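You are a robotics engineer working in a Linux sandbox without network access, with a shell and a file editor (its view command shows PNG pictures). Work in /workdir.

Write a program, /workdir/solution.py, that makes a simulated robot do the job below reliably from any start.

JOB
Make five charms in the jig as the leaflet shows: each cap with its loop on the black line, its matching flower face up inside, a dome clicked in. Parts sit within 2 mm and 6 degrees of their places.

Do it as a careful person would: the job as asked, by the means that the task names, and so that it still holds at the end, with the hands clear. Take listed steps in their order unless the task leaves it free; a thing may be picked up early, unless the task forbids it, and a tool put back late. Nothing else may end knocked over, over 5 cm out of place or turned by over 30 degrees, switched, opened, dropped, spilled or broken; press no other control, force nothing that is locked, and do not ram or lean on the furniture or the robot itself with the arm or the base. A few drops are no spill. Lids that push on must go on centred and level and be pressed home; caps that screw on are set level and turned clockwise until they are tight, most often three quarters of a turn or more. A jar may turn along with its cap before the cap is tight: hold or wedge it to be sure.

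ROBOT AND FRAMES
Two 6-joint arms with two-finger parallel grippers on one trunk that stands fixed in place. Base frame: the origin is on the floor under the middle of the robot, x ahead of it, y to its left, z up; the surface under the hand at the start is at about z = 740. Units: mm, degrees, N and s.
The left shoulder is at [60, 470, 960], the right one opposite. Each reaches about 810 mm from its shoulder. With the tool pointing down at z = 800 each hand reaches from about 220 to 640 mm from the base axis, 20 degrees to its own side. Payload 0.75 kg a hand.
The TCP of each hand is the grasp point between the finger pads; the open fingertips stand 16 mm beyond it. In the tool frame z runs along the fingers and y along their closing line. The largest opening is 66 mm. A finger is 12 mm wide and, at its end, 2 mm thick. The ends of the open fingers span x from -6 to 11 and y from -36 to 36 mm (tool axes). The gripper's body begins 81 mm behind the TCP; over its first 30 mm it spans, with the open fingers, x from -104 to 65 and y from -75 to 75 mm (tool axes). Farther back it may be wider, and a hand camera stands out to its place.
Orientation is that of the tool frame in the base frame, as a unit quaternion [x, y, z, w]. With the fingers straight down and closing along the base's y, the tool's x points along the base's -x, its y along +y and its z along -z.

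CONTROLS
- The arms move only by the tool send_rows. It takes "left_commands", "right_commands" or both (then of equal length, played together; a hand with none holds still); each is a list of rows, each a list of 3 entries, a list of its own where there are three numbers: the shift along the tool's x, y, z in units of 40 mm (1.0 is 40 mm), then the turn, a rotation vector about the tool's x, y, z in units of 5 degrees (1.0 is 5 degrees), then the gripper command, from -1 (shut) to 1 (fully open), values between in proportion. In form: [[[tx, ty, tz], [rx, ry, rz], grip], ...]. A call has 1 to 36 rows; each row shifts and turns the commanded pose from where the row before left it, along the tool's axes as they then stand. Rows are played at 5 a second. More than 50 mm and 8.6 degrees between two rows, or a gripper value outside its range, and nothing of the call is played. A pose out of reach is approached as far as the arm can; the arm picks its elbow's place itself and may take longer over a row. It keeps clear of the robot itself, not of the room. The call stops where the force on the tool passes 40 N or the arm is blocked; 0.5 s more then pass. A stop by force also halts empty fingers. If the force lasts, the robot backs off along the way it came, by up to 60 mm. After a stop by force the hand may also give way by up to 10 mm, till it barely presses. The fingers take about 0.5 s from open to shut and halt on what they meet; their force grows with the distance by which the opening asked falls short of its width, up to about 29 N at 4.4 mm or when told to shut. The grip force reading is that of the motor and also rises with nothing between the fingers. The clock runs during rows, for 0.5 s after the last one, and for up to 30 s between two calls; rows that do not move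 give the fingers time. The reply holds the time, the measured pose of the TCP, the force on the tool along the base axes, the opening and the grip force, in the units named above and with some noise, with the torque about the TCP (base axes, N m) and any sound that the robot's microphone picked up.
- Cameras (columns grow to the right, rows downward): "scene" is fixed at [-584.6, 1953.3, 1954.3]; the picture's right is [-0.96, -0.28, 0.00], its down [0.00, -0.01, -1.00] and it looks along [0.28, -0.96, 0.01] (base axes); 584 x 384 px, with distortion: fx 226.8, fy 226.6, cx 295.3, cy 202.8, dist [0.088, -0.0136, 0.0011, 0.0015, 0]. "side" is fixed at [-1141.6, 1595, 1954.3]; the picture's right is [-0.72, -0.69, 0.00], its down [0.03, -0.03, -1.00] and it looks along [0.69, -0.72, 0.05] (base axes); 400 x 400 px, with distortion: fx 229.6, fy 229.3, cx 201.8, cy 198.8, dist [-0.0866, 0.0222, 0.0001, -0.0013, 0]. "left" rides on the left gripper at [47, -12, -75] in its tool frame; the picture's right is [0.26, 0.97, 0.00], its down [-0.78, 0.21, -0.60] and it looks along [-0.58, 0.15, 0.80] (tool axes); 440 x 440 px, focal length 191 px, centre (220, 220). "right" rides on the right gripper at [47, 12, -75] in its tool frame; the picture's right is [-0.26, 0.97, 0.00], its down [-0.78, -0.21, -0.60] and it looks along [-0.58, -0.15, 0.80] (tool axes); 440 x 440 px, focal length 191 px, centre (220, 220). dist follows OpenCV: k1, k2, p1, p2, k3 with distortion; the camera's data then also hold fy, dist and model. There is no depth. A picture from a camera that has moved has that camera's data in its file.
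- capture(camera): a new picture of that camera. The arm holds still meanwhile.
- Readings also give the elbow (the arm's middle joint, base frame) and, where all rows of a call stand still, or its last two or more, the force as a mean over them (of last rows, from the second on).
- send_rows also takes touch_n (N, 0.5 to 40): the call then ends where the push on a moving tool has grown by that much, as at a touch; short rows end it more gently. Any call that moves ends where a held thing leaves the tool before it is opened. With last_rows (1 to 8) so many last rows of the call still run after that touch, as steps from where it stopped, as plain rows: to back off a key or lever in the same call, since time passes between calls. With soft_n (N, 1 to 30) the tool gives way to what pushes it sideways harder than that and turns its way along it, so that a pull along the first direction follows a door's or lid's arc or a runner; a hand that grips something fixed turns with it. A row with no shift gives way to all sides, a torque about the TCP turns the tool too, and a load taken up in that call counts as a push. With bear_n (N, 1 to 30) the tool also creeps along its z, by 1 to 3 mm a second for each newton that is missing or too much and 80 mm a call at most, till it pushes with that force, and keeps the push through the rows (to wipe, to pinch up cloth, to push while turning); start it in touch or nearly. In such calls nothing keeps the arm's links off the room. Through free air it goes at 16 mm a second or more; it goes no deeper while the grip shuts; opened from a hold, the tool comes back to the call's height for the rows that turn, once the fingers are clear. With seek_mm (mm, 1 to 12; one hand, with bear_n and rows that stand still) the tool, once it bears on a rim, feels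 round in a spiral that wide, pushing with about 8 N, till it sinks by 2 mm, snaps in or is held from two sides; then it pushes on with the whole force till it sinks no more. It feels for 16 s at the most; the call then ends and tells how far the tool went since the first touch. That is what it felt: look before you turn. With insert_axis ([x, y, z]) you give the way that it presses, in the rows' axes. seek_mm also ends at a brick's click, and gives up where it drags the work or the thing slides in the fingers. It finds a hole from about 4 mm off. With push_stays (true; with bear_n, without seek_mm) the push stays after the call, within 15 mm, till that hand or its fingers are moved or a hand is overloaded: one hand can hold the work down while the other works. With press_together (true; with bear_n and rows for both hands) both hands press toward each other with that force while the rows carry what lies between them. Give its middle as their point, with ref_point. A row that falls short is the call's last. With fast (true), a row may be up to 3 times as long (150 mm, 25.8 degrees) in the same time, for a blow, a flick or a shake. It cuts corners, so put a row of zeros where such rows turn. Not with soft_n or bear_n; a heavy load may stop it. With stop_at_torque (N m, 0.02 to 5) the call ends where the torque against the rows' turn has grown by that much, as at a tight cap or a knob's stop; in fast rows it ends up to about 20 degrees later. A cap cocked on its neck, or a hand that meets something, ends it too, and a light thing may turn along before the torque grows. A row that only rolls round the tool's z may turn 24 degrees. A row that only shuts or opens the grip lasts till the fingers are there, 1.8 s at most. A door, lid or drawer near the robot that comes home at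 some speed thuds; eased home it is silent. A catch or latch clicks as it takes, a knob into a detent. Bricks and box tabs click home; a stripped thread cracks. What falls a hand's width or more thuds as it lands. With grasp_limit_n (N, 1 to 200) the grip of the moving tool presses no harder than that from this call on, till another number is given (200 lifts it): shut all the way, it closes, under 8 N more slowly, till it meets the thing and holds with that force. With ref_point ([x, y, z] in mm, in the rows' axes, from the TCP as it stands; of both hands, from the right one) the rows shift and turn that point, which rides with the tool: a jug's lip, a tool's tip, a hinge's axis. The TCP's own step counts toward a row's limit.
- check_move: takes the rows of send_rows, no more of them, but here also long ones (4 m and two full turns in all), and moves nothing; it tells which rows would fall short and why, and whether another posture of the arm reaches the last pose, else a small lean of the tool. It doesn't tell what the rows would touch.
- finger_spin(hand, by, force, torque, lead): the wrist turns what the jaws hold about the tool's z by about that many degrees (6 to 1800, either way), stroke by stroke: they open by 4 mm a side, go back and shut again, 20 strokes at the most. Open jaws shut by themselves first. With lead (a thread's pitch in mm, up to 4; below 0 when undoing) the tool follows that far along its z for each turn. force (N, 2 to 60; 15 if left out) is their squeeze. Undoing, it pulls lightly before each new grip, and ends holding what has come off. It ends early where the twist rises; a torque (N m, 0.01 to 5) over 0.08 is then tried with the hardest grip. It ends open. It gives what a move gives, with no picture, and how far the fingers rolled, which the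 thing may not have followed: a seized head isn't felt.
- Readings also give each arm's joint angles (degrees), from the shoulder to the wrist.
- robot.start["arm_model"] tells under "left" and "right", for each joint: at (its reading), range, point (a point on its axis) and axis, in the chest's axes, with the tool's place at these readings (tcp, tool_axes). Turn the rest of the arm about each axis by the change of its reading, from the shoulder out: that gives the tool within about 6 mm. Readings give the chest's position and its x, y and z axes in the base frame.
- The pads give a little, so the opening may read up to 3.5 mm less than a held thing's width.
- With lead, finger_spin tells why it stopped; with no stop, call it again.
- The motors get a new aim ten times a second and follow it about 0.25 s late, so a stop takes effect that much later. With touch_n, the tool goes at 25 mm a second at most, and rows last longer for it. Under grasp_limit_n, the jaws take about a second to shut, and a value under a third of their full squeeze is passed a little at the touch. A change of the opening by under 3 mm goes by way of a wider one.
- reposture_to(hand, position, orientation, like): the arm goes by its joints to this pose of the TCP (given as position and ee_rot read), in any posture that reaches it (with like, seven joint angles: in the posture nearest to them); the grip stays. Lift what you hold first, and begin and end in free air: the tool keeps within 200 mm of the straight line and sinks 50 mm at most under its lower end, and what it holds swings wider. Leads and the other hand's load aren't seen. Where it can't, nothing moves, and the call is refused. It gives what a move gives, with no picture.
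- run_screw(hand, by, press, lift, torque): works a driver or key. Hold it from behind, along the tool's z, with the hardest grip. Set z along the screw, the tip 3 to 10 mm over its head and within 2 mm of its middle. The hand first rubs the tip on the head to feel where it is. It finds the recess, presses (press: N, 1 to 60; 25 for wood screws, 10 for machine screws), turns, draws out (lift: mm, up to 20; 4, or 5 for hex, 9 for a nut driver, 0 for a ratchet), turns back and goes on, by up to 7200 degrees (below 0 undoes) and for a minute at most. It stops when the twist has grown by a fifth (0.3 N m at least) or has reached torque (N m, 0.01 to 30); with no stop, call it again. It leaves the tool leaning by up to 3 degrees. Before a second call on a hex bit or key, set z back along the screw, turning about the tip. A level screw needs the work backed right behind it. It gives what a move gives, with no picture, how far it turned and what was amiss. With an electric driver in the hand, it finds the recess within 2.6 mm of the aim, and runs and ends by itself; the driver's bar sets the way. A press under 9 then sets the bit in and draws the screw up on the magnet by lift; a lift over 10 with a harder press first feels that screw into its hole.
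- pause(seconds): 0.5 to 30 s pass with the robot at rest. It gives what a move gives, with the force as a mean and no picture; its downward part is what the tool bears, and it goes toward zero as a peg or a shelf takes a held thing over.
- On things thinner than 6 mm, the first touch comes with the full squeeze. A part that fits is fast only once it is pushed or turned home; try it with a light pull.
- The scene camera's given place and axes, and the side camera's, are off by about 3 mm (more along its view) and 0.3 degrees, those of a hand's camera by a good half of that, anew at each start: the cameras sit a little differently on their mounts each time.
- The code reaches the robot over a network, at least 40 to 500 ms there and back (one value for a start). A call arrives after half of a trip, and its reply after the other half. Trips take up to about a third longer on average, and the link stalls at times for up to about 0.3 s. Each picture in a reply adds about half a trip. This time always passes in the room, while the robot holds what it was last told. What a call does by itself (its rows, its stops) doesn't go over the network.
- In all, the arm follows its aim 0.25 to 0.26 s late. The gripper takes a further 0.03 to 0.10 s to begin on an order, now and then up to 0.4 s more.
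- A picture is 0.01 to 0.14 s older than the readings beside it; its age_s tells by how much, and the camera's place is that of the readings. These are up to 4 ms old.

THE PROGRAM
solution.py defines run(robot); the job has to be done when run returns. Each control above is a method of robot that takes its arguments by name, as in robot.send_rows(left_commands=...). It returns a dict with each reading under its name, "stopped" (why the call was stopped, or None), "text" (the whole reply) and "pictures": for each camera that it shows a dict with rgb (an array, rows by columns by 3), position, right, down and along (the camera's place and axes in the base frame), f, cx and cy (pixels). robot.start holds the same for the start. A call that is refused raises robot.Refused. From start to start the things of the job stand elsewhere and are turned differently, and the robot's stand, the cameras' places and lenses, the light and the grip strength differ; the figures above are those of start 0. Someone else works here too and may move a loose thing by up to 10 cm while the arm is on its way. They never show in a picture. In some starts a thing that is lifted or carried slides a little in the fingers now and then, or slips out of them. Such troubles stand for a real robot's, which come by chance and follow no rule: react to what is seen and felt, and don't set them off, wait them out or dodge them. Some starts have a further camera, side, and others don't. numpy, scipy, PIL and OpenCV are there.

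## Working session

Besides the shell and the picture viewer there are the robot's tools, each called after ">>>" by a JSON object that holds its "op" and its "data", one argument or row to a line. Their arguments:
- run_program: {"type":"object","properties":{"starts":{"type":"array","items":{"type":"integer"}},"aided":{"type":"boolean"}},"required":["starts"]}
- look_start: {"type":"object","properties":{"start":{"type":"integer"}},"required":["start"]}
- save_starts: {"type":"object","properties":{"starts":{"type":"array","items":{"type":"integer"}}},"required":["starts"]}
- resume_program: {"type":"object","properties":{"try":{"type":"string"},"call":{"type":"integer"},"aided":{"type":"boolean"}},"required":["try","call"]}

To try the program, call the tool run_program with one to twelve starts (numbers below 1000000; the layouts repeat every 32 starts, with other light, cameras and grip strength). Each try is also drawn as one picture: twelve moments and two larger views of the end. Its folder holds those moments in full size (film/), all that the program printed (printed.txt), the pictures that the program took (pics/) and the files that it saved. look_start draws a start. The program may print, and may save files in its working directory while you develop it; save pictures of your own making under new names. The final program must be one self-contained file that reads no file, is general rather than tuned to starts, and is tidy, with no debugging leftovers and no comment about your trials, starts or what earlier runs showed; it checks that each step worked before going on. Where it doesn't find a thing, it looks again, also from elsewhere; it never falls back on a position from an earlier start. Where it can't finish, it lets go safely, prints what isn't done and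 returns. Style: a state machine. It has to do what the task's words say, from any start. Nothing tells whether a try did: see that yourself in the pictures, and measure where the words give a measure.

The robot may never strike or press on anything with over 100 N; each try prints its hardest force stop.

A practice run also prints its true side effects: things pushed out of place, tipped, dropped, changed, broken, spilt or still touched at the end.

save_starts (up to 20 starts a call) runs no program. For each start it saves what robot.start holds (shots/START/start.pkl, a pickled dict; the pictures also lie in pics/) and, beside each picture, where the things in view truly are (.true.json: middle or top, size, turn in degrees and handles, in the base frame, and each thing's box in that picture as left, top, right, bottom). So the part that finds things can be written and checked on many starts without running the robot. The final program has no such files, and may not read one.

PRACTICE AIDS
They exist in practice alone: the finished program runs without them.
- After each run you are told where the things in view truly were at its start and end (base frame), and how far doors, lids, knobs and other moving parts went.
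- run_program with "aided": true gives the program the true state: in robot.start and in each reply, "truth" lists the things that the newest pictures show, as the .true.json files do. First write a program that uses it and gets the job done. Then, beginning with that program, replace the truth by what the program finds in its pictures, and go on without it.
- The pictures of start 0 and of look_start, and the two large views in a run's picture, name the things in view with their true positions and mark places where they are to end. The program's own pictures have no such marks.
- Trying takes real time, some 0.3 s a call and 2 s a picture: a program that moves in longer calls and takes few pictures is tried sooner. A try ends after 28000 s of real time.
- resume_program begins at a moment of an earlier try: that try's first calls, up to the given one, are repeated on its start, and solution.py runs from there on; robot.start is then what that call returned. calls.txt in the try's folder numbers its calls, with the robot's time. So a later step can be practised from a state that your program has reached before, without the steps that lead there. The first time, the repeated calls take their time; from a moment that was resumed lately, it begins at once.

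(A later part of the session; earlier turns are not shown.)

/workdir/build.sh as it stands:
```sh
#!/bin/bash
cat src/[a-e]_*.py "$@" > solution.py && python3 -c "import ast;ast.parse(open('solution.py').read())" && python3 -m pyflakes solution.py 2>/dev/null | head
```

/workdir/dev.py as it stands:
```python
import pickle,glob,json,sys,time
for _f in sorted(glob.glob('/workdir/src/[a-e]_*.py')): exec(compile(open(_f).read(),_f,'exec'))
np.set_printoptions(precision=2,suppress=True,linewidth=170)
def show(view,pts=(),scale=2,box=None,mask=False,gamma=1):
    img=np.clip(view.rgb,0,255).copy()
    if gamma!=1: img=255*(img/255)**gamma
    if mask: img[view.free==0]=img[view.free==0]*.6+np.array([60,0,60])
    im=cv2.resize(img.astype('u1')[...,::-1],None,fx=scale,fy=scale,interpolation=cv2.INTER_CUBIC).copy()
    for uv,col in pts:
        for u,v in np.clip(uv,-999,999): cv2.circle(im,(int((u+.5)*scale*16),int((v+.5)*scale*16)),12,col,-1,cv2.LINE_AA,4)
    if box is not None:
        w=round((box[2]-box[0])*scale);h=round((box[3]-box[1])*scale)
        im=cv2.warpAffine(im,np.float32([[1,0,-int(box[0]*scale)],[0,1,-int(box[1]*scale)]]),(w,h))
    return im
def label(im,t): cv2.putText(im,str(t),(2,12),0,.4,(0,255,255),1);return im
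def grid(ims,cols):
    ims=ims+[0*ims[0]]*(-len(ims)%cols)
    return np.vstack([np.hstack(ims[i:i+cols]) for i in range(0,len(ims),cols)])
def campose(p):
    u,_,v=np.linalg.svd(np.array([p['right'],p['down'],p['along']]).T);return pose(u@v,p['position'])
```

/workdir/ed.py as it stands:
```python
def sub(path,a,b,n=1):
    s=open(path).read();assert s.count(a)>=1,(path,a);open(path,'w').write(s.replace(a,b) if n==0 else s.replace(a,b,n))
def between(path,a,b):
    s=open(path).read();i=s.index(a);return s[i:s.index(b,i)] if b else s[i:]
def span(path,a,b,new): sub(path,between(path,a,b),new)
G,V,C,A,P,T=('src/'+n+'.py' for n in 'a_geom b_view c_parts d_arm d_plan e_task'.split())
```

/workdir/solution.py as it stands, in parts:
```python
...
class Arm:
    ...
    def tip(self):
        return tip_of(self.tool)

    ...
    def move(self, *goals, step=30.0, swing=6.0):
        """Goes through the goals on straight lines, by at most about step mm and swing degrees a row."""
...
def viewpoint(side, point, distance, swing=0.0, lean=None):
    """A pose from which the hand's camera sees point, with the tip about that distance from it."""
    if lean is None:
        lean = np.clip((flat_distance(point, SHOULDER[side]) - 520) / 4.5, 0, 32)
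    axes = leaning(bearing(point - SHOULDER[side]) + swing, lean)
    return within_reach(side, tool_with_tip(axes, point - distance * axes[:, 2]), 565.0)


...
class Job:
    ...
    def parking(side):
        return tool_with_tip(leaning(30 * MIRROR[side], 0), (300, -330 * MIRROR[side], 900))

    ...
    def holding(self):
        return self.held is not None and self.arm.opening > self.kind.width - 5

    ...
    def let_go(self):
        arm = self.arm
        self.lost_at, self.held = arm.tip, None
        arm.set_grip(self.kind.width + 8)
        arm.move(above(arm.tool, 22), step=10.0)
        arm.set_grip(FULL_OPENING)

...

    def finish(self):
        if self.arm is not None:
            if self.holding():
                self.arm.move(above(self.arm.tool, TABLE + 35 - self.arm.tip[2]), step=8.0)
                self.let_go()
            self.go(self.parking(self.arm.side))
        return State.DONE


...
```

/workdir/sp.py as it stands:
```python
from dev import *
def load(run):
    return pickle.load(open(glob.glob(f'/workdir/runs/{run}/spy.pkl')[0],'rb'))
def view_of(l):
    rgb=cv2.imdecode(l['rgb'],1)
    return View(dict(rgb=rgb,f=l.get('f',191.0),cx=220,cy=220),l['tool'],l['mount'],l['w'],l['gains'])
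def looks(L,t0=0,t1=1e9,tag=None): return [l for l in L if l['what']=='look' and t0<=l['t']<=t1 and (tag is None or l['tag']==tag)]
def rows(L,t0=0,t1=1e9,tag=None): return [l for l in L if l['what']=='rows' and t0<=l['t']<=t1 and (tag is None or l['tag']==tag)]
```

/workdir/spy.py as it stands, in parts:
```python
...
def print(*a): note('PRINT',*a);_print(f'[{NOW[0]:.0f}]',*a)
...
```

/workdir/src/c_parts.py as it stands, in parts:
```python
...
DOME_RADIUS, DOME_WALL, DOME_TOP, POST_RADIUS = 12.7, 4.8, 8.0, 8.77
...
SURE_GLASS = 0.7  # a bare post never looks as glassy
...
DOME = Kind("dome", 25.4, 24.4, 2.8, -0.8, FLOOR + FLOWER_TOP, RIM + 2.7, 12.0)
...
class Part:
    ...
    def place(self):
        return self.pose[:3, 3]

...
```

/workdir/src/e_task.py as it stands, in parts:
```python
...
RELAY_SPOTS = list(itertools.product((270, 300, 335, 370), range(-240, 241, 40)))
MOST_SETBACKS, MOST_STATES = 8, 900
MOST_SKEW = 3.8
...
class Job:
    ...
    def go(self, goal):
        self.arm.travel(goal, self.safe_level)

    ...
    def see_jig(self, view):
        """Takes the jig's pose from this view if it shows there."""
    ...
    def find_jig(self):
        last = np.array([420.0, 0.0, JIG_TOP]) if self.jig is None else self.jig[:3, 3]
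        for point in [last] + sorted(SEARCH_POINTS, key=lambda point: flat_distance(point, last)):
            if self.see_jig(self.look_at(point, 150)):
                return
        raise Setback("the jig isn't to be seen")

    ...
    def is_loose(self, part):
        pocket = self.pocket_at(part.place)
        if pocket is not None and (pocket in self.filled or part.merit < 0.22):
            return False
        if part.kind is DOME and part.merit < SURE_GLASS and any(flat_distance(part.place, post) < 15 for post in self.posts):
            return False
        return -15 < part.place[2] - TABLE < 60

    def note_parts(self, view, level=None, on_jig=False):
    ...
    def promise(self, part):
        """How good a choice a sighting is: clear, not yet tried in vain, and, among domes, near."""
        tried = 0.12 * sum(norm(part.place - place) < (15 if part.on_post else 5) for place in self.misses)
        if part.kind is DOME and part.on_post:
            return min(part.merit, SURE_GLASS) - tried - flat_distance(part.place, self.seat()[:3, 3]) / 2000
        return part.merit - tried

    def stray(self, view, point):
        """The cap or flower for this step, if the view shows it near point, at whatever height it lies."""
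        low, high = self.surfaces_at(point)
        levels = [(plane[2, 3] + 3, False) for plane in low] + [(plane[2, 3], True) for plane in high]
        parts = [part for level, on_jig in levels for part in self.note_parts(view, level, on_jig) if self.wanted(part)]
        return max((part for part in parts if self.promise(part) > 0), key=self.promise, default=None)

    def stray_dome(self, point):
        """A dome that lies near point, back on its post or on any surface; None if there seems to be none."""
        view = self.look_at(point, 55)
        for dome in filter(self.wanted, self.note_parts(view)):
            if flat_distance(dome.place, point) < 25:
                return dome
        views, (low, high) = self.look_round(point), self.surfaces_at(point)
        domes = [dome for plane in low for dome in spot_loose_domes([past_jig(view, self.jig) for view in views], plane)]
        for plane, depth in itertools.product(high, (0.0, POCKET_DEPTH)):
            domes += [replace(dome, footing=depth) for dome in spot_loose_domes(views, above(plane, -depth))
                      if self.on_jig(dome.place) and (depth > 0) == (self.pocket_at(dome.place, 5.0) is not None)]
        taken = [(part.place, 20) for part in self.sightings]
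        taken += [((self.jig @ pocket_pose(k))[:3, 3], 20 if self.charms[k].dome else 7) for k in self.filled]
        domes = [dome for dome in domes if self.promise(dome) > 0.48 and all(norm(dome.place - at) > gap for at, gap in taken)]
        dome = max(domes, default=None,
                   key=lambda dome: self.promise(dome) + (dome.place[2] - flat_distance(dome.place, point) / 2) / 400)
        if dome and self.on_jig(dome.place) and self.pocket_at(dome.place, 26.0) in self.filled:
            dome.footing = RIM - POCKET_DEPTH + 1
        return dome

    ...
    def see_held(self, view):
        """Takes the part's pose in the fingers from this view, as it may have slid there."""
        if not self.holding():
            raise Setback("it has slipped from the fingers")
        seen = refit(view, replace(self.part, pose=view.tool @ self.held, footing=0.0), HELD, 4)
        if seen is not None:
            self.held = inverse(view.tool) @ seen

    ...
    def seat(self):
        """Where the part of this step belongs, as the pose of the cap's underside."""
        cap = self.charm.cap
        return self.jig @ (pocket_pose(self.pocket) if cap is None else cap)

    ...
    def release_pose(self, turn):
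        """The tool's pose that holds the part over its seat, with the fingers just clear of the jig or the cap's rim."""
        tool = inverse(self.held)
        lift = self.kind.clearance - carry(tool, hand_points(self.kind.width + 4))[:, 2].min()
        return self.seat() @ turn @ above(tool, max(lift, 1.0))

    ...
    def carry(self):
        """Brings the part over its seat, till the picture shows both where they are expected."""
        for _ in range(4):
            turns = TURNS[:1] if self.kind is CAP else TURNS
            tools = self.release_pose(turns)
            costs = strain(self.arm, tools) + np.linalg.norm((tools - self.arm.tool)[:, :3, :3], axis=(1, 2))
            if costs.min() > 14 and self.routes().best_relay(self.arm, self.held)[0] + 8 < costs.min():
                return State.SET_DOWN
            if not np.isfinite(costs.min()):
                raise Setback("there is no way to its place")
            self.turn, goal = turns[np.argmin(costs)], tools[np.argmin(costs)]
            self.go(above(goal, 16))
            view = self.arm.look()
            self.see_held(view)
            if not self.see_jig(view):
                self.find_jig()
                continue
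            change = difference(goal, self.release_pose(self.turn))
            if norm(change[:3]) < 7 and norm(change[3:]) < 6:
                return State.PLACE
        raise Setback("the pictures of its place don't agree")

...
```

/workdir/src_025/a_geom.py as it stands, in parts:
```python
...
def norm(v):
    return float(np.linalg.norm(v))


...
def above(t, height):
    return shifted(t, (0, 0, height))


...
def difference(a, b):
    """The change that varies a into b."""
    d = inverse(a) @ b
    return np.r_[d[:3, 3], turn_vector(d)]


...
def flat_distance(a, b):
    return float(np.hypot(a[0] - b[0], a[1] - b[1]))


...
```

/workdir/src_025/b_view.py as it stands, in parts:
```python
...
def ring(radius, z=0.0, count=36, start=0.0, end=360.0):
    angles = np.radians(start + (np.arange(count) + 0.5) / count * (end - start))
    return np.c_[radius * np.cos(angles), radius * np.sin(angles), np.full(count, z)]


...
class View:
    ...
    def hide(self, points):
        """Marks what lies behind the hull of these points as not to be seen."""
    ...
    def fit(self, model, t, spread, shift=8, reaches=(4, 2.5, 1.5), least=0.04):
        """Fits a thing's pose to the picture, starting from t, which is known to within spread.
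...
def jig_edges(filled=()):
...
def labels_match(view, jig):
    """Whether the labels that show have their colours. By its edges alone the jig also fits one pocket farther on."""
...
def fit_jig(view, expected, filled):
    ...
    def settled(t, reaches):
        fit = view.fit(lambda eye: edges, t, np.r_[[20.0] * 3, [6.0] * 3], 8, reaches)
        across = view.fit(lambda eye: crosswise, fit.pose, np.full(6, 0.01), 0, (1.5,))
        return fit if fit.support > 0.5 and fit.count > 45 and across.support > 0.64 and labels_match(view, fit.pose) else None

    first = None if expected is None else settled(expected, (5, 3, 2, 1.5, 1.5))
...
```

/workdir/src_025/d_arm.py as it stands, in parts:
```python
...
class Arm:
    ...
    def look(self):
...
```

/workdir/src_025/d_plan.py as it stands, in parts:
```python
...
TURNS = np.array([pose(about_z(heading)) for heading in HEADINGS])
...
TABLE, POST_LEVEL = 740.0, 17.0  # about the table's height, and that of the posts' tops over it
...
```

```bash
cd /workdir && cat > e1.py <<'EOF'
from ed import *
sub(T,"MOST_SETBACKS, MOST_STATES","FAR_EDGE = 700.0  # of the hands' work; the leaflet, with its pictures of parts, stands beyond it\nMOST_SETBACKS, MOST_STATES")
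sub(T,"        return -15 < part.place[2] - TABLE < 60\n","        return -15 < part.place[2] - TABLE < 60 and part.place[0] < FAR_EDGE\n")
span(T,"        tried = 0.12 * sum(","    def stray(self",'''        faint = part.kind is DOME and not part.on_post
        tried = 0.12 * sum(flat_distance(part.place, place) < (5 if faint else 20) for place in self.misses)
        if part.kind is DOME and part.on_post:
            return min(part.merit, SURE_GLASS) - tried - flat_distance(part.place, self.seat()[:3, 3]) / 2000
        return (part.merit if faint else min(part.merit, 0.5)) - tried

''')
sub(T,"domes = [dome for dome in domes if self.promise(dome) > 0.48 and all(norm(dome.place - at) > gap for at, gap in taken)]",
 "domes = [dome for dome in domes if self.promise(dome) > 0.48 and dome.place[0] < FAR_EDGE\n                 and all(norm(dome.place - place) > radius for place, radius in taken)]")
sub(V,'''        return fit if fit.support > 0.5 and fit.count > 45 and across.support > 0.64 and labels_match(view, fit.pose) else None
''','''        enough = fit.count > 45 and across.support > 0.64 or across.count > 20 and across.support > 0.9
        return fit if enough and fit.support > 0.5 and labels_match(view, fit.pose) else None
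''')
sub(T,'''        for _ in range(4):
            turns = TURNS[:1]''','''        height = 16.0
        for _ in range(5):
            turns = TURNS[:1]''')
sub(T,'''            self.go(above(goal, 16))
            view = self.arm.look()
            self.see_held(view)
            if not self.see_jig(view):
                self.find_jig()
                continue
''','''            self.go(above(goal, height))
            view = self.arm.look()
            self.see_held(view)
            if not self.see_jig(view):
                self.find_jig()
                height += 10 * (flat_distance(goal[:3, 3], self.release_pose(self.turn)[:3, 3]) < 7)  # the hand hides too much of it
                continue
''')
EOF
python3 e1.py; cat > t_x.py <<'EOF'
from sp import *
from multiprocessing import Pool
# counts of the jig fit at hover views
def one(d):
    L=pickle.load(open(d+'/spy.pkl','rb'));out=[]
    for l in looks(L):
        if l['tag'] not in('carry','press','check_cap','check_flower'): continue
        v=view_of(l)
        if l['held'] is not None: v.hide(carry(v.tool @ l['held'], np.vstack([ring(17, 0, 12), ring(17, DOME_TOP, 12)])))
        e=jig_edges(l['filled']);cr=e[np.abs(e.directions[:,1])>.6]
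        f=v.fit(lambda eye:e,l['jig'],np.r_[[20.0]*3,[6.0]*3],8,(5,3,2,1.5,1.5));a=v.fit(lambda eye:cr,f.pose,np.full(6,.01),0,(1.5,))
        out.append((f.count,f.support,a.count,a.support,norm(difference(l['jig'],f.pose)[:3]),d[5:],round(l['t']),l['tag'],l['kind']))
    return out
if __name__=='__main__':
    R=sum(Pool(2).map(one,sorted(glob.glob('runs/02[456]_start*'))),[]);print(len(R))
    for r in sorted(R)[:60]:
        if '287' not in r[5]: print(np.array(r[:5]),*r[5:])
EOF
python3 t_x.py
```

```text
1528
[40.    0.73 30.    1.    0.44] 025_start227 653 carry cap
[44.    0.75 32.    1.    0.82] 025_start227 660 carry cap
[49.    0.78 36.    1.    0.59] 025_start227 668 carry cap
[52.    0.44 28.    0.54  2.69] 026_start281 905 carry dome
[54.    0.92 25.    1.    0.31] 024_start208 220 carry dome
[56.    0.8  34.    1.    0.61] 026_start284 589 carry cap
[58.    1.   26.    1.    0.72] 026_start291 222 carry flower
[60.    0.85 30.    0.88  2.93] 025_start227 225 carry flower
[62.    0.87 24.    1.    0.51] 026_start286 775 carry flower
[63.    0.85 33.    1.    0.4 ] 025_start232 545 carry flower
[64.    0.96 25.    0.96  2.03] 024_start205 195 carry dome
[65.    0.76 12.    0.46  2.95] 024_start205 797 carry dome
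[65.    0.83 19.    0.9   0.18] 024_start212 735 carry dome
[66.    0.84 34.    0.92  2.  ] 024_start208 506 carry cap
[67.    0.84 49.    0.96  0.38] 024_start194 226 carry dome
[68.    0.92 28.    0.97  0.73] 025_start235 548 carry flower
[69.    0.69 18.    0.46  5.69] 024_start212 457 carry cap
[70.    0.93 34.    0.89  0.27] 024_start211 176 carry flower
[71.    0.92 33.    1.    0.37] 026_start284 919 carry dome
[74.    0.76 24.    0.75  0.21] 025_start247 772 check_flower flower
[74.    0.86 25.    0.96  0.72] 024_start196 456 carry flower
[74.    0.86 26.    0.96  0.18] 025_start234 438 carry flower
[75.    0.78 30.    0.86  0.24] 025_start234 448 check_flower flower
[75.    0.85 19.    0.86  2.22] 024_start208 533 carry flower
[75.    0.89 20.    0.91  0.29] 026_start291 867 carry flower
[75.    1.   25.    1.    0.92] 025_start234 592 carry dome
[76.    0.85 23.    0.88  1.46] 024_start205 799 carry dome
[76.    0.9  27.    1.    4.55] 024_start193 520 carry cap
[77.    0.52 25.    0.51  3.61] 026_start280 1161 carry flower
[77.    0.84 24.    0.92  0.38] 025_start247 751 carry flower
[77.    0.89 21.    0.88  0.57] 025_start227 847 carry flower
[77.    0.97 32.    0.94  0.55] 026_start286 189 carry flower
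[78.    0.85 28.    1.    0.19] 024_start198 500 carry flower
[78.    0.87 26.    1.    0.58] 024_start192 485 carry flower
[78.    0.88 24.    0.89  1.04] 025_start241 556 carry flower
[78.    0.94 27.    1.    0.99] 026_start282 330 carry dome
[78.    0.96 27.    1.    0.8 ] 026_start281 912 carry dome
[79.    0.79 51.    0.94  0.63] 025_start247 236 carry dome
[79.    0.8  33.    0.94  0.14] 024_start196 465 check_flower flower
```

```bash
cd /workdir && cat > e1.py <<'EOF'
from ed import *
sub(T,'''    def finish(self):
        if self.arm is not None:
            if self.holding():
                self.arm.move(above(self.arm.tool, TABLE + 35 - self.arm.tip[2]), step=8.0)
                self.let_go()
            self.go(self.parking(self.arm.side))
''','''    def finish(self):
        """Lets go of anything still held, low down, and lifts the hand well clear of the work."""
        if self.arm is not None:
            if self.holding():
                self.arm.move(above(self.arm.tool, TABLE + 35 - self.arm.tip[2]), step=8.0)
                self.let_go()
            self.go(self.parking(self.arm.side) if self.jig is None else viewpoint(self.arm.side, self.jig[:3, 3], 190))
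''')
EOF
python3 e1.py; ./build.sh; python3 - <<'EOF'
import ast,re,collections
s=open('/workdir/solution.py').read();t=ast.parse(s)
words=collections.Counter(re.findall(r'[A-Za-z_]\w*',s))
defs=[n.name for n in ast.walk(t) if isinstance(n,(ast.FunctionDef,ast.ClassDef))]+[x.id for n in t.body if isinstance(n,ast.Assign) for tt in n.targets for x in ast.walk(tt) if isinstance(x,ast.Name)]
print('once:',[d for d in defs if words[d]<2])
L=s.splitlines();print(len(L),collections.Counter(min(len(l)//5*5,200) for l in L if len(l)>120))
EOF
python3 t_smoke.py | tail -1 | cut -c1-100; grep -n "open(\|truth\|pickle\|imwrite" solution.py
```

```text
once: ['__add__', '__getitem__', 'wake', 'calibrate', 'choose', 'search', 'examine', 'approach', 'grasp', 'set_down', 'check_cap', 'check_flower', 'press', 'recover', 'finish', 'TIP_HALF_WIDTH']
1986 Counter({120: 21, 125: 9, 130: 5, 135: 2})
022_start181 ('yellow charm cap', [482.0, 158.0, 756.0], -98.0, 27) EXAMINE [482. 153. 748.] 24 [482
```

```bash
cd /workdir && sed -i '/^TIP_HALF_WIDTH/d' src/a_geom.py && ./build.sh && rm -rf src_027 && cp -r src src_027 && python3 -c "import solution"
```

```text
(no output)
```

>>> {"op": "run_program", "data": {
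  "starts": [5003,6110,7217,8324,9431,10538,11645,12752,13859,14966,16073,17180]
}}

```text
start 5003: the program ran to its end; ended at 801 s after 480 calls; force stops 0; side effects: none; picture: runs/027_start5003/film.png
truly, at the start (base frame, mm): charm jig middle [483.0, -75.0, 760.0], turned -90.0 degrees; red charm cap middle [538.0, 132.0, 760.0], turned -55.0 degrees; yellow charm cap middle [468.0, 114.0, 760.0], turned -110.0 degrees; yellow flower disc middle [580.0, 45.0, 758.0], turned 160.0 degrees; blue charm cap middle [537.0, 197.0, 760.0], turned -140.0 degrees; green charm cap middle [468.0, 240.0, 760.0], turned -75.0 degrees; purple charm cap middle [467.0, 180.0, 760.0], turned -30.0 degrees; purple flower disc middle [580.0, -15.0, 758.0], turned 10.0 degrees; glass dome middle [465.0, -265.0, 761.0], turned 90.0 degrees; charms project board middle [540.0, -75.0, 748.0], turned -90.0 degrees; teal t-shirt middle [559.0, -578.0, 776.0], its own corners (two of the hem, then the upper outer ends) [[555.0, -499.0, 745.0], [563.0, -571.0, 745.0], [461.0, -627.0, 745.0], [636.0, -523.0, 745.0]], the middle of its top edge [536.0, -662.0, 749.0], 20% lying open; shirt basket middle [550.0, -575.0, 765.0], turned -180.0 degrees
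truly, at the end (base frame, mm): charm jig middle [483.0, -75.0, 760.0], turned -90.0 degrees; red charm cap middle [488.0, 30.0, 770.0], turned -89.0 degrees; red flower disc middle [485.0, 30.0, 769.0], turned 122.0 degrees; yellow charm cap middle [488.0, -23.0, 770.0], turned -92.0 degrees; yellow flower disc middle [484.0, -24.0, 769.0], turned 154.0 degrees; blue charm cap middle [488.0, -75.0, 770.0], turned -90.0 degrees; blue flower disc middle [485.0, -75.0, 769.0], turned -139.0 degrees; green charm cap middle [488.0, -127.0, 770.0], turned -92.0 degrees; green flower disc middle [484.0, -128.0, 769.0], turned -29.0 degrees; purple charm cap middle [488.0, -179.0, 770.0], turned -91.0 degrees; purple flower disc middle [484.0, -179.0, 769.0], turned 82.0 degrees; glass dome middle [485.0, 30.0, 775.0], turned -13.0 degrees; glass dome middle [484.0, -23.0, 775.0], turned -120.0 degrees; glass dome middle [484.0, -179.0, 775.0], turned 90.0 degrees; glass dome middle [484.0, -127.0, 775.0], turned 89.0 degrees; glass dome middle [485.0, -75.0, 775.0], turned 106.0 degrees
All five charms are made.

start 6110: the program ran to its end; ended at 876 s after 509 calls; force stops 0; side effects: none; picture: runs/027_start6110/film.png
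truly, at the start (base frame, mm): charm jig middle [473.0, -16.0, 760.0], turned 103.0 degrees; red charm cap middle [538.0, 182.0, 760.0], turned -55.0 degrees; yellow charm cap middle [468.0, 164.0, 760.0], turned -110.0 degrees; yellow flower disc middle [580.0, 95.0, 758.0], turned 160.0 degrees; blue charm cap middle [537.0, 248.0, 760.0], turned -140.0 degrees; blue flower disc middle [580.0, -145.0, 758.0], turned -130.0 degrees; green flower disc middle [580.0, -25.0, 758.0], turned -60.0 degrees; purple flower disc middle [580.0, 35.0, 758.0], turned 10.0 degrees; glass dome middle [465.0, -215.0, 761.0], turned 90.0 degrees; charms project board middle [540.0, -25.0, 748.0], turned -90.0 degrees
truly, at the end (base frame, mm): charm jig middle [473.0, -16.0, 760.0], turned 103.0 degrees; red charm cap middle [490.0, -119.0, 770.0], turned 103.0 degrees; red flower disc middle [493.0, -118.0, 769.0], turned 132.0 degrees; yellow charm cap middle [479.0, -69.0, 770.0], turned 106.0 degrees; yellow flower disc middle [482.0, -69.0, 769.0], turned 175.0 degrees; blue charm cap middle [467.0, -18.0, 770.0], turned 104.0 degrees; blue flower disc middle [471.0, -17.0, 769.0], turned -118.0 degrees; green charm cap middle [456.0, 33.0, 770.0], turned 103.0 degrees; green flower disc middle [459.0, 33.0, 769.0], turned -31.0 degrees; purple charm cap middle [444.0, 84.0, 770.0], turned 100.0 degrees; purple flower disc middle [447.0, 85.0, 769.0], turned -26.0 degrees; glass dome middle [448.0, 85.0, 775.0], turned 176.0 degrees; glass dome middle [470.0, -17.0, 775.0], turned 101.0 degrees; glass dome middle [459.0, 33.0, 775.0], turned 27.0 degrees; charms project board middle [540.0, -25.0, 748.0], turned -90.0 degrees; teal t-shirt middle [560.0, -528.0, 776.0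], its own corners (two of the hem, then the upper outer ends) [[555.0, -449.0, 745.0], [563.0, -521.0, 745.0], [461.0, -577.0, 745.0], [636.0, -473.0, 745.0]], the middle of its top edge [536.0, -612.0, 749.0], 20% lying open
All five charms are made.

start 7217: the program ran to its end; ended at 733 s after 459 calls; force stops 0; side effects: none; picture: runs/027_start7217/film.png
truly, at the start (base frame, mm): charm jig middle [399.0, -55.0, 759.0], turned -131.0 degrees; red charm cap middle [538.0, 182.0, 760.0], turned -55.0 degrees; red flower disc middle [580.0, -85.0, 758.0], turned 90.0 degrees; yellow charm cap middle [468.0, 164.0, 760.0], turned -110.0 degrees; yellow flower disc middle [580.0, 95.0, 758.0], turned 160.0 degrees; blue charm cap middle [537.0, 248.0, 760.0], turned -140.0 degrees; blue flower disc middle [580.0, -145.0, 758.0], turned -130.0 degrees; green flower disc middle [580.0, -25.0, 758.0], turned -60.0 degrees; purple charm cap middle [467.0, 230.0, 760.0], turned -30.0 degrees; purple flower disc middle [580.0, 35.0, 758.0], turned 10.0 degrees; glass dome middle [465.0, -215.0, 761.0], turned 90.0 degrees; charms project board middle [540.0, -25.0, 748.0], turned -90.0 degrees
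truly, at the end (base frame, mm): charm jig middle [399.0, -55.0, 759.0], turned -131.0 degrees; red charm cap middle [470.0, 20.0, 773.0], turned -133.0 degrees; red flower disc middle [468.0, 21.0, 773.0], turned 108.0 degrees; yellow charm cap middle [436.0, -19.0, 771.0], turned -131.0 degrees; yellow flower disc middle [434.0, -17.0, 770.0], turned 134.0 degrees; blue charm cap middle [402.0, -58.0, 769.0], turned -129.0 degrees; blue flower disc middle [399.0, -56.0, 768.0], turned -112.0 degrees; green charm cap middle [367.0, -98.0, 767.0], turned -134.0 degrees; green flower disc middle [365.0, -96.0, 766.0], turned 67.0 degrees; purple charm cap middle [333.0, -137.0, 764.0], turned -131.0 degrees; purple flower disc middle [331.0, -134.0, 764.0], turned -30.0 degrees; glass dome middle [399.0, -56.0, 773.0], turned 93.0 degrees; glass dome middle [365.0, -95.0, 771.0], turned 88.0 degrees; glass dome middle [331.0, -135.0, 769.0], turned 93.0 degrees; glass dome middle [468.0, 22.0, 778.0], turned 78.0 degrees; glass dome middle [433.0, -17.0, 776.0], turned 108.0 degrees
All five charms are made.

start 8324: the program ran to its end; ended at 663 s after 416 calls; force stops 0; side effects: none; picture: runs/027_start8324/film.png
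truly, at the start (base frame, mm): charm jig middle [397.0, -9.0, 759.0], turned -157.0 degrees; red charm cap middle [538.0, 182.0, 760.0], turned -55.0 degrees; red flower disc middle [580.0, -85.0, 758.0], turned 90.0 degrees; yellow charm cap middle [468.0, 164.0, 760.0], turned -110.0 degrees; yellow flower disc middle [580.0, 95.0, 758.0], turned 160.0 degrees; blue charm cap middle [537.0, 247.0, 760.0], turned -140.0 degrees; blue flower disc middle [580.0, -145.0, 758.0], turned -130.0 degrees; green flower disc middle [580.0, -25.0, 758.0], turned -60.0 degrees; purple charm cap middle [467.0, 230.0, 760.0], turned -30.0 degrees; purple flower disc middle [580.0, 35.0, 758.0], turned 10.0 degrees; glass dome middle [465.0, -215.0, 761.0], turned 90.0 degrees; charms project board middle [540.0, -25.0, 748.0], turned -90.0 degrees
truly, at the end (base frame, mm): charm jig middle [397.0, -9.0, 759.0], turned -157.0 degrees; red charm cap middle [494.0, 27.0, 774.0], turned -154.0 degrees; red flower disc middle [492.0, 30.0, 773.0], turned 109.0 degrees; yellow charm cap middle [445.0, 6.0, 771.0], turned -159.0 degrees; yellow flower disc middle [444.0, 9.0, 771.0], turned 160.0 degrees; blue charm cap middle [398.0, -15.0, 769.0], turned -156.0 degrees; blue flower disc middle [397.0, -12.0, 768.0], turned -106.0 degrees; green charm cap middle [350.0, -35.0, 766.0], turned -156.0 degrees; green flower disc middle [349.0, -32.0, 766.0], turned 37.0 degrees; purple charm cap middle [302.0, -55.0, 763.0], turned -156.0 degrees; purple flower disc middle [301.0, -52.0, 763.0], turned -56.0 degrees; glass dome middle [492.0, 30.0, 779.0], turned -139.0 degrees; glass dome middle [348.0, -32.0, 771.0], turned 98.0 degrees; glass dome middle [300.0, -51.0, 768.0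], turned 84.0 degrees; glass dome middle [444.0, 9.0, 776.0], turned 112.0 degrees; glass dome middle [396.0, -11.0, 773.0], turned 115.0 degrees
All five charms are made.

start 9431: the program ran to its end; ended at 955 s after 504 calls; force stops 0; side effects: none; picture: runs/027_start9431/film.png
truly, at the start (base frame, mm): charm jig middle [410.0, -81.0, 759.0], turned 109.0 degrees; red charm cap middle [538.0, 132.0, 760.0], turned -55.0 degrees; yellow charm cap middle [468.0, 114.0, 760.0], turned -110.0 degrees; yellow flower disc middle [580.0, 45.0, 758.0], turned 160.0 degrees; blue charm cap middle [537.0, 197.0, 760.0], turned -140.0 degrees; green flower disc middle [580.0, -75.0, 758.0], turned -60.0 degrees; purple charm cap middle [467.0, 180.0, 760.0], turned -30.0 degrees; purple flower disc middle [580.0, -15.0, 758.0], turned 10.0 degrees; glass dome middle [465.0, -265.0, 761.0], turned 90.0 degrees; glass dome middle [465.0, -327.0, 761.0], turned 90.0 degrees; glass dome middle [535.0, -350.0, 761.0], turned 90.0 degrees; teal t-shirt middle [559.0, -578.0, 776.0], its own corners (two of the hem, then the upper outer ends) [[555.0, -499.0, 745.0], [563.0, -571.0, 745.0], [461.0, -627.0, 745.0], [636.0, -523.0, 745.0]], the middle of its top edge [536.0, -662.0, 749.0], 20% lying open; charms project board middle [540.0, -75.0, 748.0], turned -90.0 degrees; shirt basket middle [550.0, -575.0, 765.0], turned -180.0 degrees
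truly, at the end (base frame, mm): charm jig middle [409.0, -82.0, 759.0], turned 109.0 degrees; red charm cap middle [437.0, -182.0, 772.0], turned 109.0 degrees; red flower disc middle [441.0, -181.0, 772.0], turned 154.0 degrees; yellow charm cap middle [420.0, -133.0, 770.0], turned 109.0 degrees; yellow flower disc middle [423.0, -131.0, 770.0], turned 120.0 degrees; blue charm cap middle [403.0, -84.0, 768.0], turned 109.0 degrees; blue flower disc middle [406.0, -82.0, 768.0], turned -126.0 degrees; green charm cap middle [386.0, -35.0, 767.0], turned 109.0 degrees; green flower disc middle [389.0, -34.0, 766.0], turned 35.0 degrees; purple charm cap middle [368.0, 15.0, 765.0], turned 109.0 degrees; purple flower disc middle [372.0, 16.0, 765.0], turned 92.0 degrees; glass dome middle [440.0, -181.0, 777.0], turned 95.0 degrees; glass dome middle [423.0, -131.0, 775.0], turned 94.0 degrees; glass dome middle [371.0, 16.0, 770.0], turned 154.0 degrees; glass dome middle [406.0, -83.0, 773.0], turned 95.0 degrees; glass dome middle [388.0, -33.0, 772.0], turned 94.0 degrees
All five charms are made.

start 10538: the program ran to its end; ended at 644 s after 420 calls; force stops 0; side effects: none; picture: runs/027_start10538/film.png
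truly, at the start (base frame, mm): charm jig middle [410.0, -20.0, 759.0], turned -131.0 degrees; red charm cap middle [538.0, 182.0, 760.0], turned -55.0 degrees; yellow charm cap middle [468.0, 164.0, 760.0], turned -110.0 degrees; yellow flower disc middle [580.0, 95.0, 758.0], turned 160.0 degrees; blue charm cap middle [537.0, 248.0, 760.0], turned -140.0 degrees; blue flower disc middle [580.0, -145.0, 758.0], turned -130.0 degrees; green charm cap middle [468.0, 290.0, 760.0], turned -75.0 degrees; purple charm cap middle [467.0, 230.0, 760.0], turned -30.0 degrees; purple flower disc middle [580.0, 35.0, 758.0], turned 10.0 degrees; glass dome middle [465.0, -215.0, 761.0], turned 90.0 degrees; charms project board middle [540.0, -25.0, 748.0], turned -90.0 degrees; teal t-shirt middle [560.0, -528.0, 776.0], its own corners (two of the hem, then the upper outer ends) [[555.0, -449.0, 745.0], [563.0, -521.0, 745.0], [461.0, -577.0, 745.0], [636.0, -473.0, 745.0]], the middle of its top edge [536.0, -612.0, 749.0], 20% lying open
truly, at the end (base frame, mm): charm jig middle [409.0, -19.0, 759.0], turned -131.0 degrees; red charm cap middle [481.0, 56.0, 774.0], turned -130.0 degrees; red flower disc middle [478.0, 58.0, 774.0], turned 109.0 degrees; yellow charm cap middle [446.0, 16.0, 772.0], turned -131.0 degrees; yellow flower disc middle [444.0, 18.0, 771.0], turned 140.0 degrees; blue charm cap middle [412.0, -23.0, 769.0], turned -130.0 degrees; blue flower disc middle [409.0, -22.0, 769.0], turned -112.0 degrees; green charm cap middle [378.0, -63.0, 767.0], turned -131.0 degrees; green flower disc middle [376.0, -60.0, 766.0], turned 48.0 degrees; purple charm cap middle [345.0, -102.0, 765.0], turned -130.0 degrees; purple flower disc middle [343.0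, -100.0, 764.0], turned -41.0 degrees; glass dome middle [478.0, 58.0, 779.0], turned -12.0 degrees; glass dome middle [444.0, 18.0, 776.0], turned 77.0 degrees; glass dome middle [342.0, -100.0, 769.0], turned 95.0 degrees; glass dome middle [409.0, -21.0, 774.0], turned 95.0 degrees; glass dome middle [375.0, -60.0, 772.0], turned 93.0 degrees
All five charms are made.

start 11645: the program ran to its end; ended at 804 s after 530 calls; force stops 0; side effects: none; picture: runs/027_start11645/film.png
truly, at the start (base frame, mm): charm jig middle [483.0, -25.0, 760.0], turned -90.0 degrees; red charm cap middle [538.0, 182.0, 760.0], turned -55.0 degrees; red flower disc middle [580.0, -85.0, 758.0], turned 90.0 degrees; yellow charm cap middle [468.0, 164.0, 760.0], turned -110.0 degrees; yellow flower disc middle [580.0, 95.0, 758.0], turned 160.0 degrees; blue charm cap middle [537.0, 248.0, 760.0], turned -140.0 degrees; blue flower disc middle [580.0, -145.0, 758.0], turned -130.0 degrees; green charm cap middle [468.0, 290.0, 760.0], turned -75.0 degrees; green flower disc middle [580.0, -25.0, 758.0], turned -60.0 degrees; purple charm cap middle [467.0, 230.0, 760.0], turned -30.0 degrees; purple flower disc middle [580.0, 35.0, 758.0], turned 10.0 degrees; charms project board middle [540.0, -25.0, 748.0], turned -90.0 degrees
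truly, at the end (base frame, mm): charm jig middle [483.0, -25.0, 760.0], turned -90.0 degrees; red charm cap middle [488.0, 79.0, 770.0], turned -89.0 degrees; red flower disc middle [485.0, 79.0, 769.0], turned 99.0 degrees; yellow charm cap middle [488.0, 28.0, 770.0], turned -90.0 degrees; yellow flower disc middle [485.0, 28.0, 769.0], turned 146.0 degrees; blue charm cap middle [488.0, -25.0, 770.0], turned -90.0 degrees; blue flower disc middle [484.0, -25.0, 769.0], turned -115.0 degrees; green charm cap middle [488.0, -77.0, 770.0], turned -91.0 degrees; green flower disc middle [485.0, -76.0, 769.0], turned -30.0 degrees; purple charm cap middle [488.0, -129.0, 770.0], turned -90.0 degrees; purple flower disc middle [485.0, -128.0, 769.0], turned -39.0 degrees; glass dome middle [484.0, 79.0, 775.0], turned 123.0 degrees; glass dome middle [485.0, -25.0, 775.0], turned 0.0 degrees; glass dome middle [485.0, -129.0, 775.0], turned 90.0 degrees; glass dome middle [485.0, 28.0, 775.0], turned 32.0 degrees; glass dome middle [484.0, -77.0, 775.0], turned 89.0 degrees
Red dome: it hasn't clicked.
All five charms are made.

start 12752: the program ran to its end; ended at 753 s after 491 calls; force stops 0; side effects: none; picture: runs/027_start12752/film.png
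truly, at the start (base frame, mm): charm jig middle [371.0, -94.0, 756.0], turned 79.0 degrees; red charm cap middle [538.0, 132.0, 760.0], turned -55.0 degrees; red flower disc middle [580.0, -135.0, 758.0], turned 90.0 degrees; yellow charm cap middle [468.0, 114.0, 760.0], turned -110.0 degrees; yellow flower disc middle [580.0, 45.0, 758.0], turned 160.0 degrees; blue charm cap middle [537.0, 197.0, 760.0], turned -140.0 degrees; blue flower disc middle [580.0, -195.0, 758.0], turned -130.0 degrees; green flower disc middle [580.0, -75.0, 758.0], turned -60.0 degrees; purple charm cap middle [467.0, 180.0, 760.0], turned -30.0 degrees; purple flower disc middle [580.0, -15.0, 758.0], turned 10.0 degrees; glass dome middle [465.0, -327.0, 761.0], turned 90.0 degrees; charms project board middle [540.0, -75.0, 748.0], turned -90.0 degrees; teal t-shirt middle [559.0, -578.0, 776.0], its own corners (two of the hem, then the upper outer ends) [[555.0, -499.0, 745.0], [563.0, -571.0, 745.0], [461.0, -627.0, 745.0], [636.0, -523.0, 745.0]], the middle of its top edge [536.0, -662.0, 749.0], 20% lying open
truly, at the end (base frame, mm): charm jig middle [371.0, -94.0, 756.0], turned 79.0 degrees; red charm cap middle [344.0, -195.0, 764.0], turned 79.0 degrees; red flower disc middle [348.0, -196.0, 764.0], turned -13.0 degrees; yellow charm cap middle [354.0, -143.0, 765.0], turned 78.0 degrees; yellow flower disc middle [357.0, -143.0, 764.0], turned 107.0 degrees; blue charm cap middle [364.0, -93.0, 765.0], turned 80.0 degrees; blue flower disc middle [367.0, -94.0, 765.0], turned -124.0 degrees; green charm cap middle [375.0, -42.0, 766.0], turned 79.0 degrees; green flower disc middle [379.0, -42.0, 766.0], turned 2.0 degrees; purple charm cap middle [385.0,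 9.0, 767.0], turned 79.0 degrees; purple flower disc middle [388.0, 9.0, 767.0], turned 105.0 degrees; glass dome middle [347.0, -196.0, 769.0], turned 94.0 degrees; glass dome middle [357.0, -144.0, 770.0], turned 96.0 degrees; glass dome middle [388.0, 8.0, 772.0], turned 139.0 degrees; glass dome middle [367.0, -93.0, 770.0], turned 98.0 degrees; glass dome middle [378.0, -43.0, 771.0], turned 94.0 degrees
Yellow cap: its loop is 5 degrees off the line.
All five charms are made.

start 13859: the program ran to its end; ended at 813 s after 525 calls; force stops 0; side effects: none; picture: runs/027_start13859/film.png
truly, at the start (base frame, mm): charm jig middle [404.0, -129.0, 759.0], turned 50.0 degrees; red charm cap middle [538.0, 82.0, 760.0], turned -55.0 degrees; yellow charm cap middle [468.0, 64.0, 760.0], turned -110.0 degrees; yellow flower disc middle [580.0, -5.0, 758.0], turned 160.0 degrees; blue charm cap middle [537.0, 147.0, 760.0], turned -140.0 degrees; blue flower disc middle [580.0, -245.0, 758.0], turned -130.0 degrees; green charm cap middle [468.0, 190.0, 760.0], turned -75.0 degrees; purple charm cap middle [467.0, 130.0, 760.0], turned -30.0 degrees; purple flower disc middle [580.0, -65.0, 758.0], turned 10.0 degrees; glass dome middle [465.0, -315.0, 761.0], turned 90.0 degrees; charms project board middle [540.0, -125.0, 748.0], turned -90.0 degrees; teal t-shirt middle [559.0, -628.0, 776.0], its own corners (two of the hem, then the upper outer ends) [[555.0, -549.0, 745.0], [563.0, -621.0, 745.0], [461.0, -677.0, 745.0], [636.0, -573.0, 745.0]], the middle of its top edge [536.0, -712.0, 749.0], 20% lying open; shirt basket middle [550.0, -625.0, 765.0], turned -180.0 degrees
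truly, at the end (base frame, mm): charm jig middle [404.0, -129.0, 759.0], turned 50.0 degrees; red charm cap middle [332.0, -206.0, 764.0], turned 51.0 degrees; red flower disc middle [334.0, -208.0, 764.0], turned 59.0 degrees; yellow charm cap middle [366.0, -166.0, 766.0], turned 51.0 degrees; yellow flower disc middle [368.0, -168.0, 766.0], turned 45.0 degrees; blue charm cap middle [398.0, -126.0, 769.0], turned 50.0 degrees; blue flower disc middle [401.0, -128.0, 768.0], turned -122.0 degrees; green charm cap middle [431.0, -86.0, 771.0], turned 51.0 degrees; green flower disc middle [434.0, -88.0, 770.0], turned -70.0 degrees; purple charm cap middle [465.0, -46.0, 773.0], turned 49.0 degrees; purple flower disc middle [468.0, -48.0, 773.0], turned -3.0 degrees; glass dome middle [334.0, -208.0, 769.0], turned 97.0 degrees; glass dome middle [368.0, -168.0, 771.0], turned 97.0 degrees; glass dome middle [467.0, -48.0, 778.0], turned 156.0 degrees; glass dome middle [401.0, -128.0, 773.0], turned 95.0 degrees; glass dome middle [434.0, -88.0, 776.0], turned 97.0 degrees
All five charms are made.

start 14966: the program ran to its end; ended at 968 s after 561 calls; force stops 0; side effects: none; picture: runs/027_start14966/film.png
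truly, at the start (base frame, mm): charm jig middle [377.0, -37.0, 757.0], turned -71.0 degrees; red charm cap middle [538.0, 182.0, 760.0], turned -55.0 degrees; red flower disc middle [580.0, -85.0, 758.0], turned 90.0 degrees; yellow charm cap middle [468.0, 164.0, 760.0], turned -110.0 degrees; yellow flower disc middle [580.0, 95.0, 758.0], turned 160.0 degrees; blue charm cap middle [537.0, 248.0, 760.0], turned -140.0 degrees; blue flower disc middle [580.0, -145.0, 758.0], turned -130.0 degrees; green flower disc middle [580.0, -25.0, 758.0], turned -60.0 degrees; purple charm cap middle [467.0, 230.0, 760.0], turned -30.0 degrees; purple flower disc middle [580.0, 35.0, 758.0], turned 10.0 degrees; glass dome middle [465.0, -215.0, 761.0], turned 90.0 degrees; charms project board middle [540.0, -25.0, 748.0], turned -90.0 degrees
truly, at the end (base frame, mm): charm jig middle [377.0, -38.0, 757.0], turned -71.0 degrees; red charm cap middle [348.0, 63.0, 765.0], turned -72.0 degrees; red flower disc middle [344.0, 63.0, 764.0], turned 149.0 degrees; yellow charm cap middle [364.0, 14.0, 766.0], turned -71.0 degrees; yellow flower disc middle [361.0, 13.0, 765.0], turned 105.0 degrees; blue charm cap middle [381.0, -36.0, 767.0], turned -73.0 degrees; blue flower disc middle [378.0, -38.0, 766.0], turned -123.0 degrees; green charm cap middle [398.0, -85.0, 768.0], turned -71.0 degrees; green flower disc middle [395.0, -86.0, 768.0], turned 39.0 degrees; purple charm cap middle [414.0, -135.0, 770.0], turned -72.0 degrees; purple flower disc middle [411.0, -135.0, 769.0], turned -33.0 degrees; glass dome middle [344.0, 62.0, 769.0], turned 109.0 degrees; glass dome middle [361.0, 13.0, 770.0], turned 138.0 degrees; glass dome middle [395.0, -86.0, 773.0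], turned 96.0 degrees; glass dome middle [411.0, -136.0, 774.0], turned 94.0 degrees; glass dome middle [378.0, -37.0, 772.0], turned 93.0 degrees
Red dome: it isn't where it was seen.
Red dome: the fingers don't get round it.
Red dome: the fingers don't get round it.
Red dome: the fingers don't get round it.
All five charms are made.

start 16073: the program ran to its end; ended at 791 s after 506 calls; force stops 0; side effects: none; picture: runs/027_start16073/film.png
truly, at the start (base frame, mm): charm jig middle [483.0, -75.0, 760.0], turned -90.0 degrees; red charm cap middle [538.0, 132.0, 760.0], turned -55.0 degrees; red flower disc middle [580.0, -135.0, 758.0], turned 90.0 degrees; yellow charm cap middle [468.0, 114.0, 760.0], turned -110.0 degrees; yellow flower disc middle [580.0, 45.0, 758.0], turned 160.0 degrees; blue charm cap middle [537.0, 197.0, 760.0], turned -140.0 degrees; blue flower disc middle [580.0, -195.0, 758.0], turned -130.0 degrees; green charm cap middle [468.0, 240.0, 760.0], turned -75.0 degrees; green flower disc middle [580.0, -75.0, 758.0], turned -60.0 degrees; purple charm cap middle [467.0, 180.0, 760.0], turned -30.0 degrees; purple flower disc middle [580.0, -15.0, 758.0], turned 10.0 degrees; charms project board middle [540.0, -75.0, 748.0], turned -90.0 degrees
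truly, at the end (base frame, mm): charm jig middle [483.0, -75.0, 760.0], turned -90.0 degrees; red charm cap middle [488.0, 30.0, 770.0], turned -90.0 degrees; red flower disc middle [485.0, 29.0, 769.0], turned 98.0 degrees; yellow charm cap middle [488.0, -23.0, 770.0], turned -91.0 degrees; yellow flower disc middle [485.0, -23.0, 769.0], turned 167.0 degrees; blue charm cap middle [488.0, -76.0, 770.0], turned -91.0 degrees; blue flower disc middle [484.0, -75.0, 769.0], turned -130.0 degrees; green charm cap middle [488.0, -127.0, 770.0], turned -90.0 degrees; green flower disc middle [485.0, -127.0, 769.0], turned -74.0 degrees; purple charm cap middle [488.0, -179.0, 770.0], turned -89.0 degrees; purple flower disc middle [484.0, -179.0, 769.0], turned 87.0 degrees; glass dome middle [485.0, -75.0, 775.0], turned 90.0 degrees; glass dome middle [484.0, -23.0, 775.0], turned -121.0 degrees; glass dome middle [484.0, -179.0, 775.0], turned 91.0 degrees; glass dome middle [485.0, 30.0, 775.0], turned -165.0 degrees; glass dome middle [485.0, -127.0, 775.0], turned 91.0 degrees
All five charms are made.

start 17180: the program ran to its end; ended at 753 s after 455 calls; force stops 0; side effects: none; picture: runs/027_start17180/film.png
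truly, at the start (base frame, mm): charm jig middle [409.0, -14.0, 759.0], turned 125.0 degrees; red charm cap middle [538.0, 182.0, 760.0], turned -55.0 degrees; red flower disc middle [580.0, -85.0, 758.0], turned 90.0 degrees; yellow charm cap middle [468.0, 164.0, 760.0], turned -110.0 degrees; yellow flower disc middle [580.0, 95.0, 758.0], turned 160.0 degrees; blue charm cap middle [537.0, 248.0, 760.0], turned -140.0 degrees; blue flower disc middle [580.0, -145.0, 758.0], turned -130.0 degrees; green charm cap middle [468.0, 290.0, 760.0], turned -75.0 degrees; purple charm cap middle [467.0, 230.0, 760.0], turned -30.0 degrees; purple flower disc middle [580.0, 35.0, 758.0], turned 10.0 degrees; glass dome middle [465.0, -215.0, 761.0], turned 90.0 degrees; charms project board middle [540.0, -25.0, 748.0], turned -90.0 degrees
truly, at the end (base frame, mm): charm jig middle [409.0, -14.0, 759.0], turned 125.0 degrees; red charm cap middle [462.0, -103.0, 773.0], turned 124.0 degrees; red flower disc middle [464.0, -101.0, 773.0], turned 95.0 degrees; yellow charm cap middle [433.0, -60.0, 771.0], turned 124.0 degrees; yellow flower disc middle [436.0, -58.0, 771.0], turned 138.0 degrees; blue charm cap middle [403.0, -17.0, 769.0], turned 124.0 degrees; blue flower disc middle [405.0, -16.0, 768.0], turned -111.0 degrees; green charm cap middle [373.0, 27.0, 766.0], turned 123.0 degrees; green flower disc middle [376.0, 28.0, 766.0], turned 5.0 degrees; purple charm cap middle [344.0, 69.0, 764.0], turned 125.0 degrees; purple flower disc middle [346.0, 71.0, 764.0], turned -106.0 degrees; glass dome middle [347.0, 71.0, 769.0], turned 139.0 degrees; glass dome middle [376.0, 28.0, 771.0], turned 126.0 degrees; glass dome middle [405.0, -15.0, 774.0],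 turned 112.0 degrees; charms project board middle [540.0, -25.0, 748.0], turned -90.0 degrees; teal t-shirt middle [560.0, -528.0, 776.0], its own corners (two of the hem, then the upper outer ends) [[555.0, -449.0, 745.0], [563.0, -521.0, 745.0], [461.0, -577.0, 745.0], [636.0, -473.0, 745.0]], the middle of its top edge [536.0, -612.0, 749.0], 20% lying open
Purple cap: its loop is 4 degrees off the line.
All five charms are made.
```

```bash
cd /workdir; ls runs/027_start6110 runs/027_start17180; ls runs/027_start6110/pics | tail -8; ls runs/027_start17180/pics | tail -8; tail -30 runs/027_start6110/printed.txt; tail -30 runs/027_start17180/printed.txt
```

```text
runs/027_start17180:
calls.txt
film
film.png
pics
printed.txt
solution.py

runs/027_start6110:
calls.txt
film
film.png
pics
printed.txt
solution.py
552_right.json
552_right.png
554_right.json
554_right.png
557_left.json
557_left.png
559_left.json
559_left.png
487_left.json
487_left.png
494_left.json
494_left.png
496_left.json
496_left.png
505_left.json
505_left.png
All five charms are made.
Purple cap: its loop is 4 degrees off the line.
All five charms are made.
```

```bash
cd /workdir; cat runs/027_start14966/printed.txt; wc -l solution.py; md5sum solution.py; ls -la solution.py; ls runs | tail -15
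```

```text
Red dome: it isn't where it was seen.
Red dome: the fingers don't get round it.
Red dome: the fingers don't get round it.
Red dome: the fingers don't get round it.
All five charms are made.
1985 solution.py
912da0633707f9c352abf036daca5c2e  solution.py
-rw-r--r-- 1 agent agent 98957 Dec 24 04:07 solution.py
026_start291
026_start295
026_start299
027_start10538
027_start11645
027_start12752
027_start13859
027_start14966
027_start16073
027_start17180
027_start5003
027_start6110
027_start7217
027_start8324
027_start9431
```

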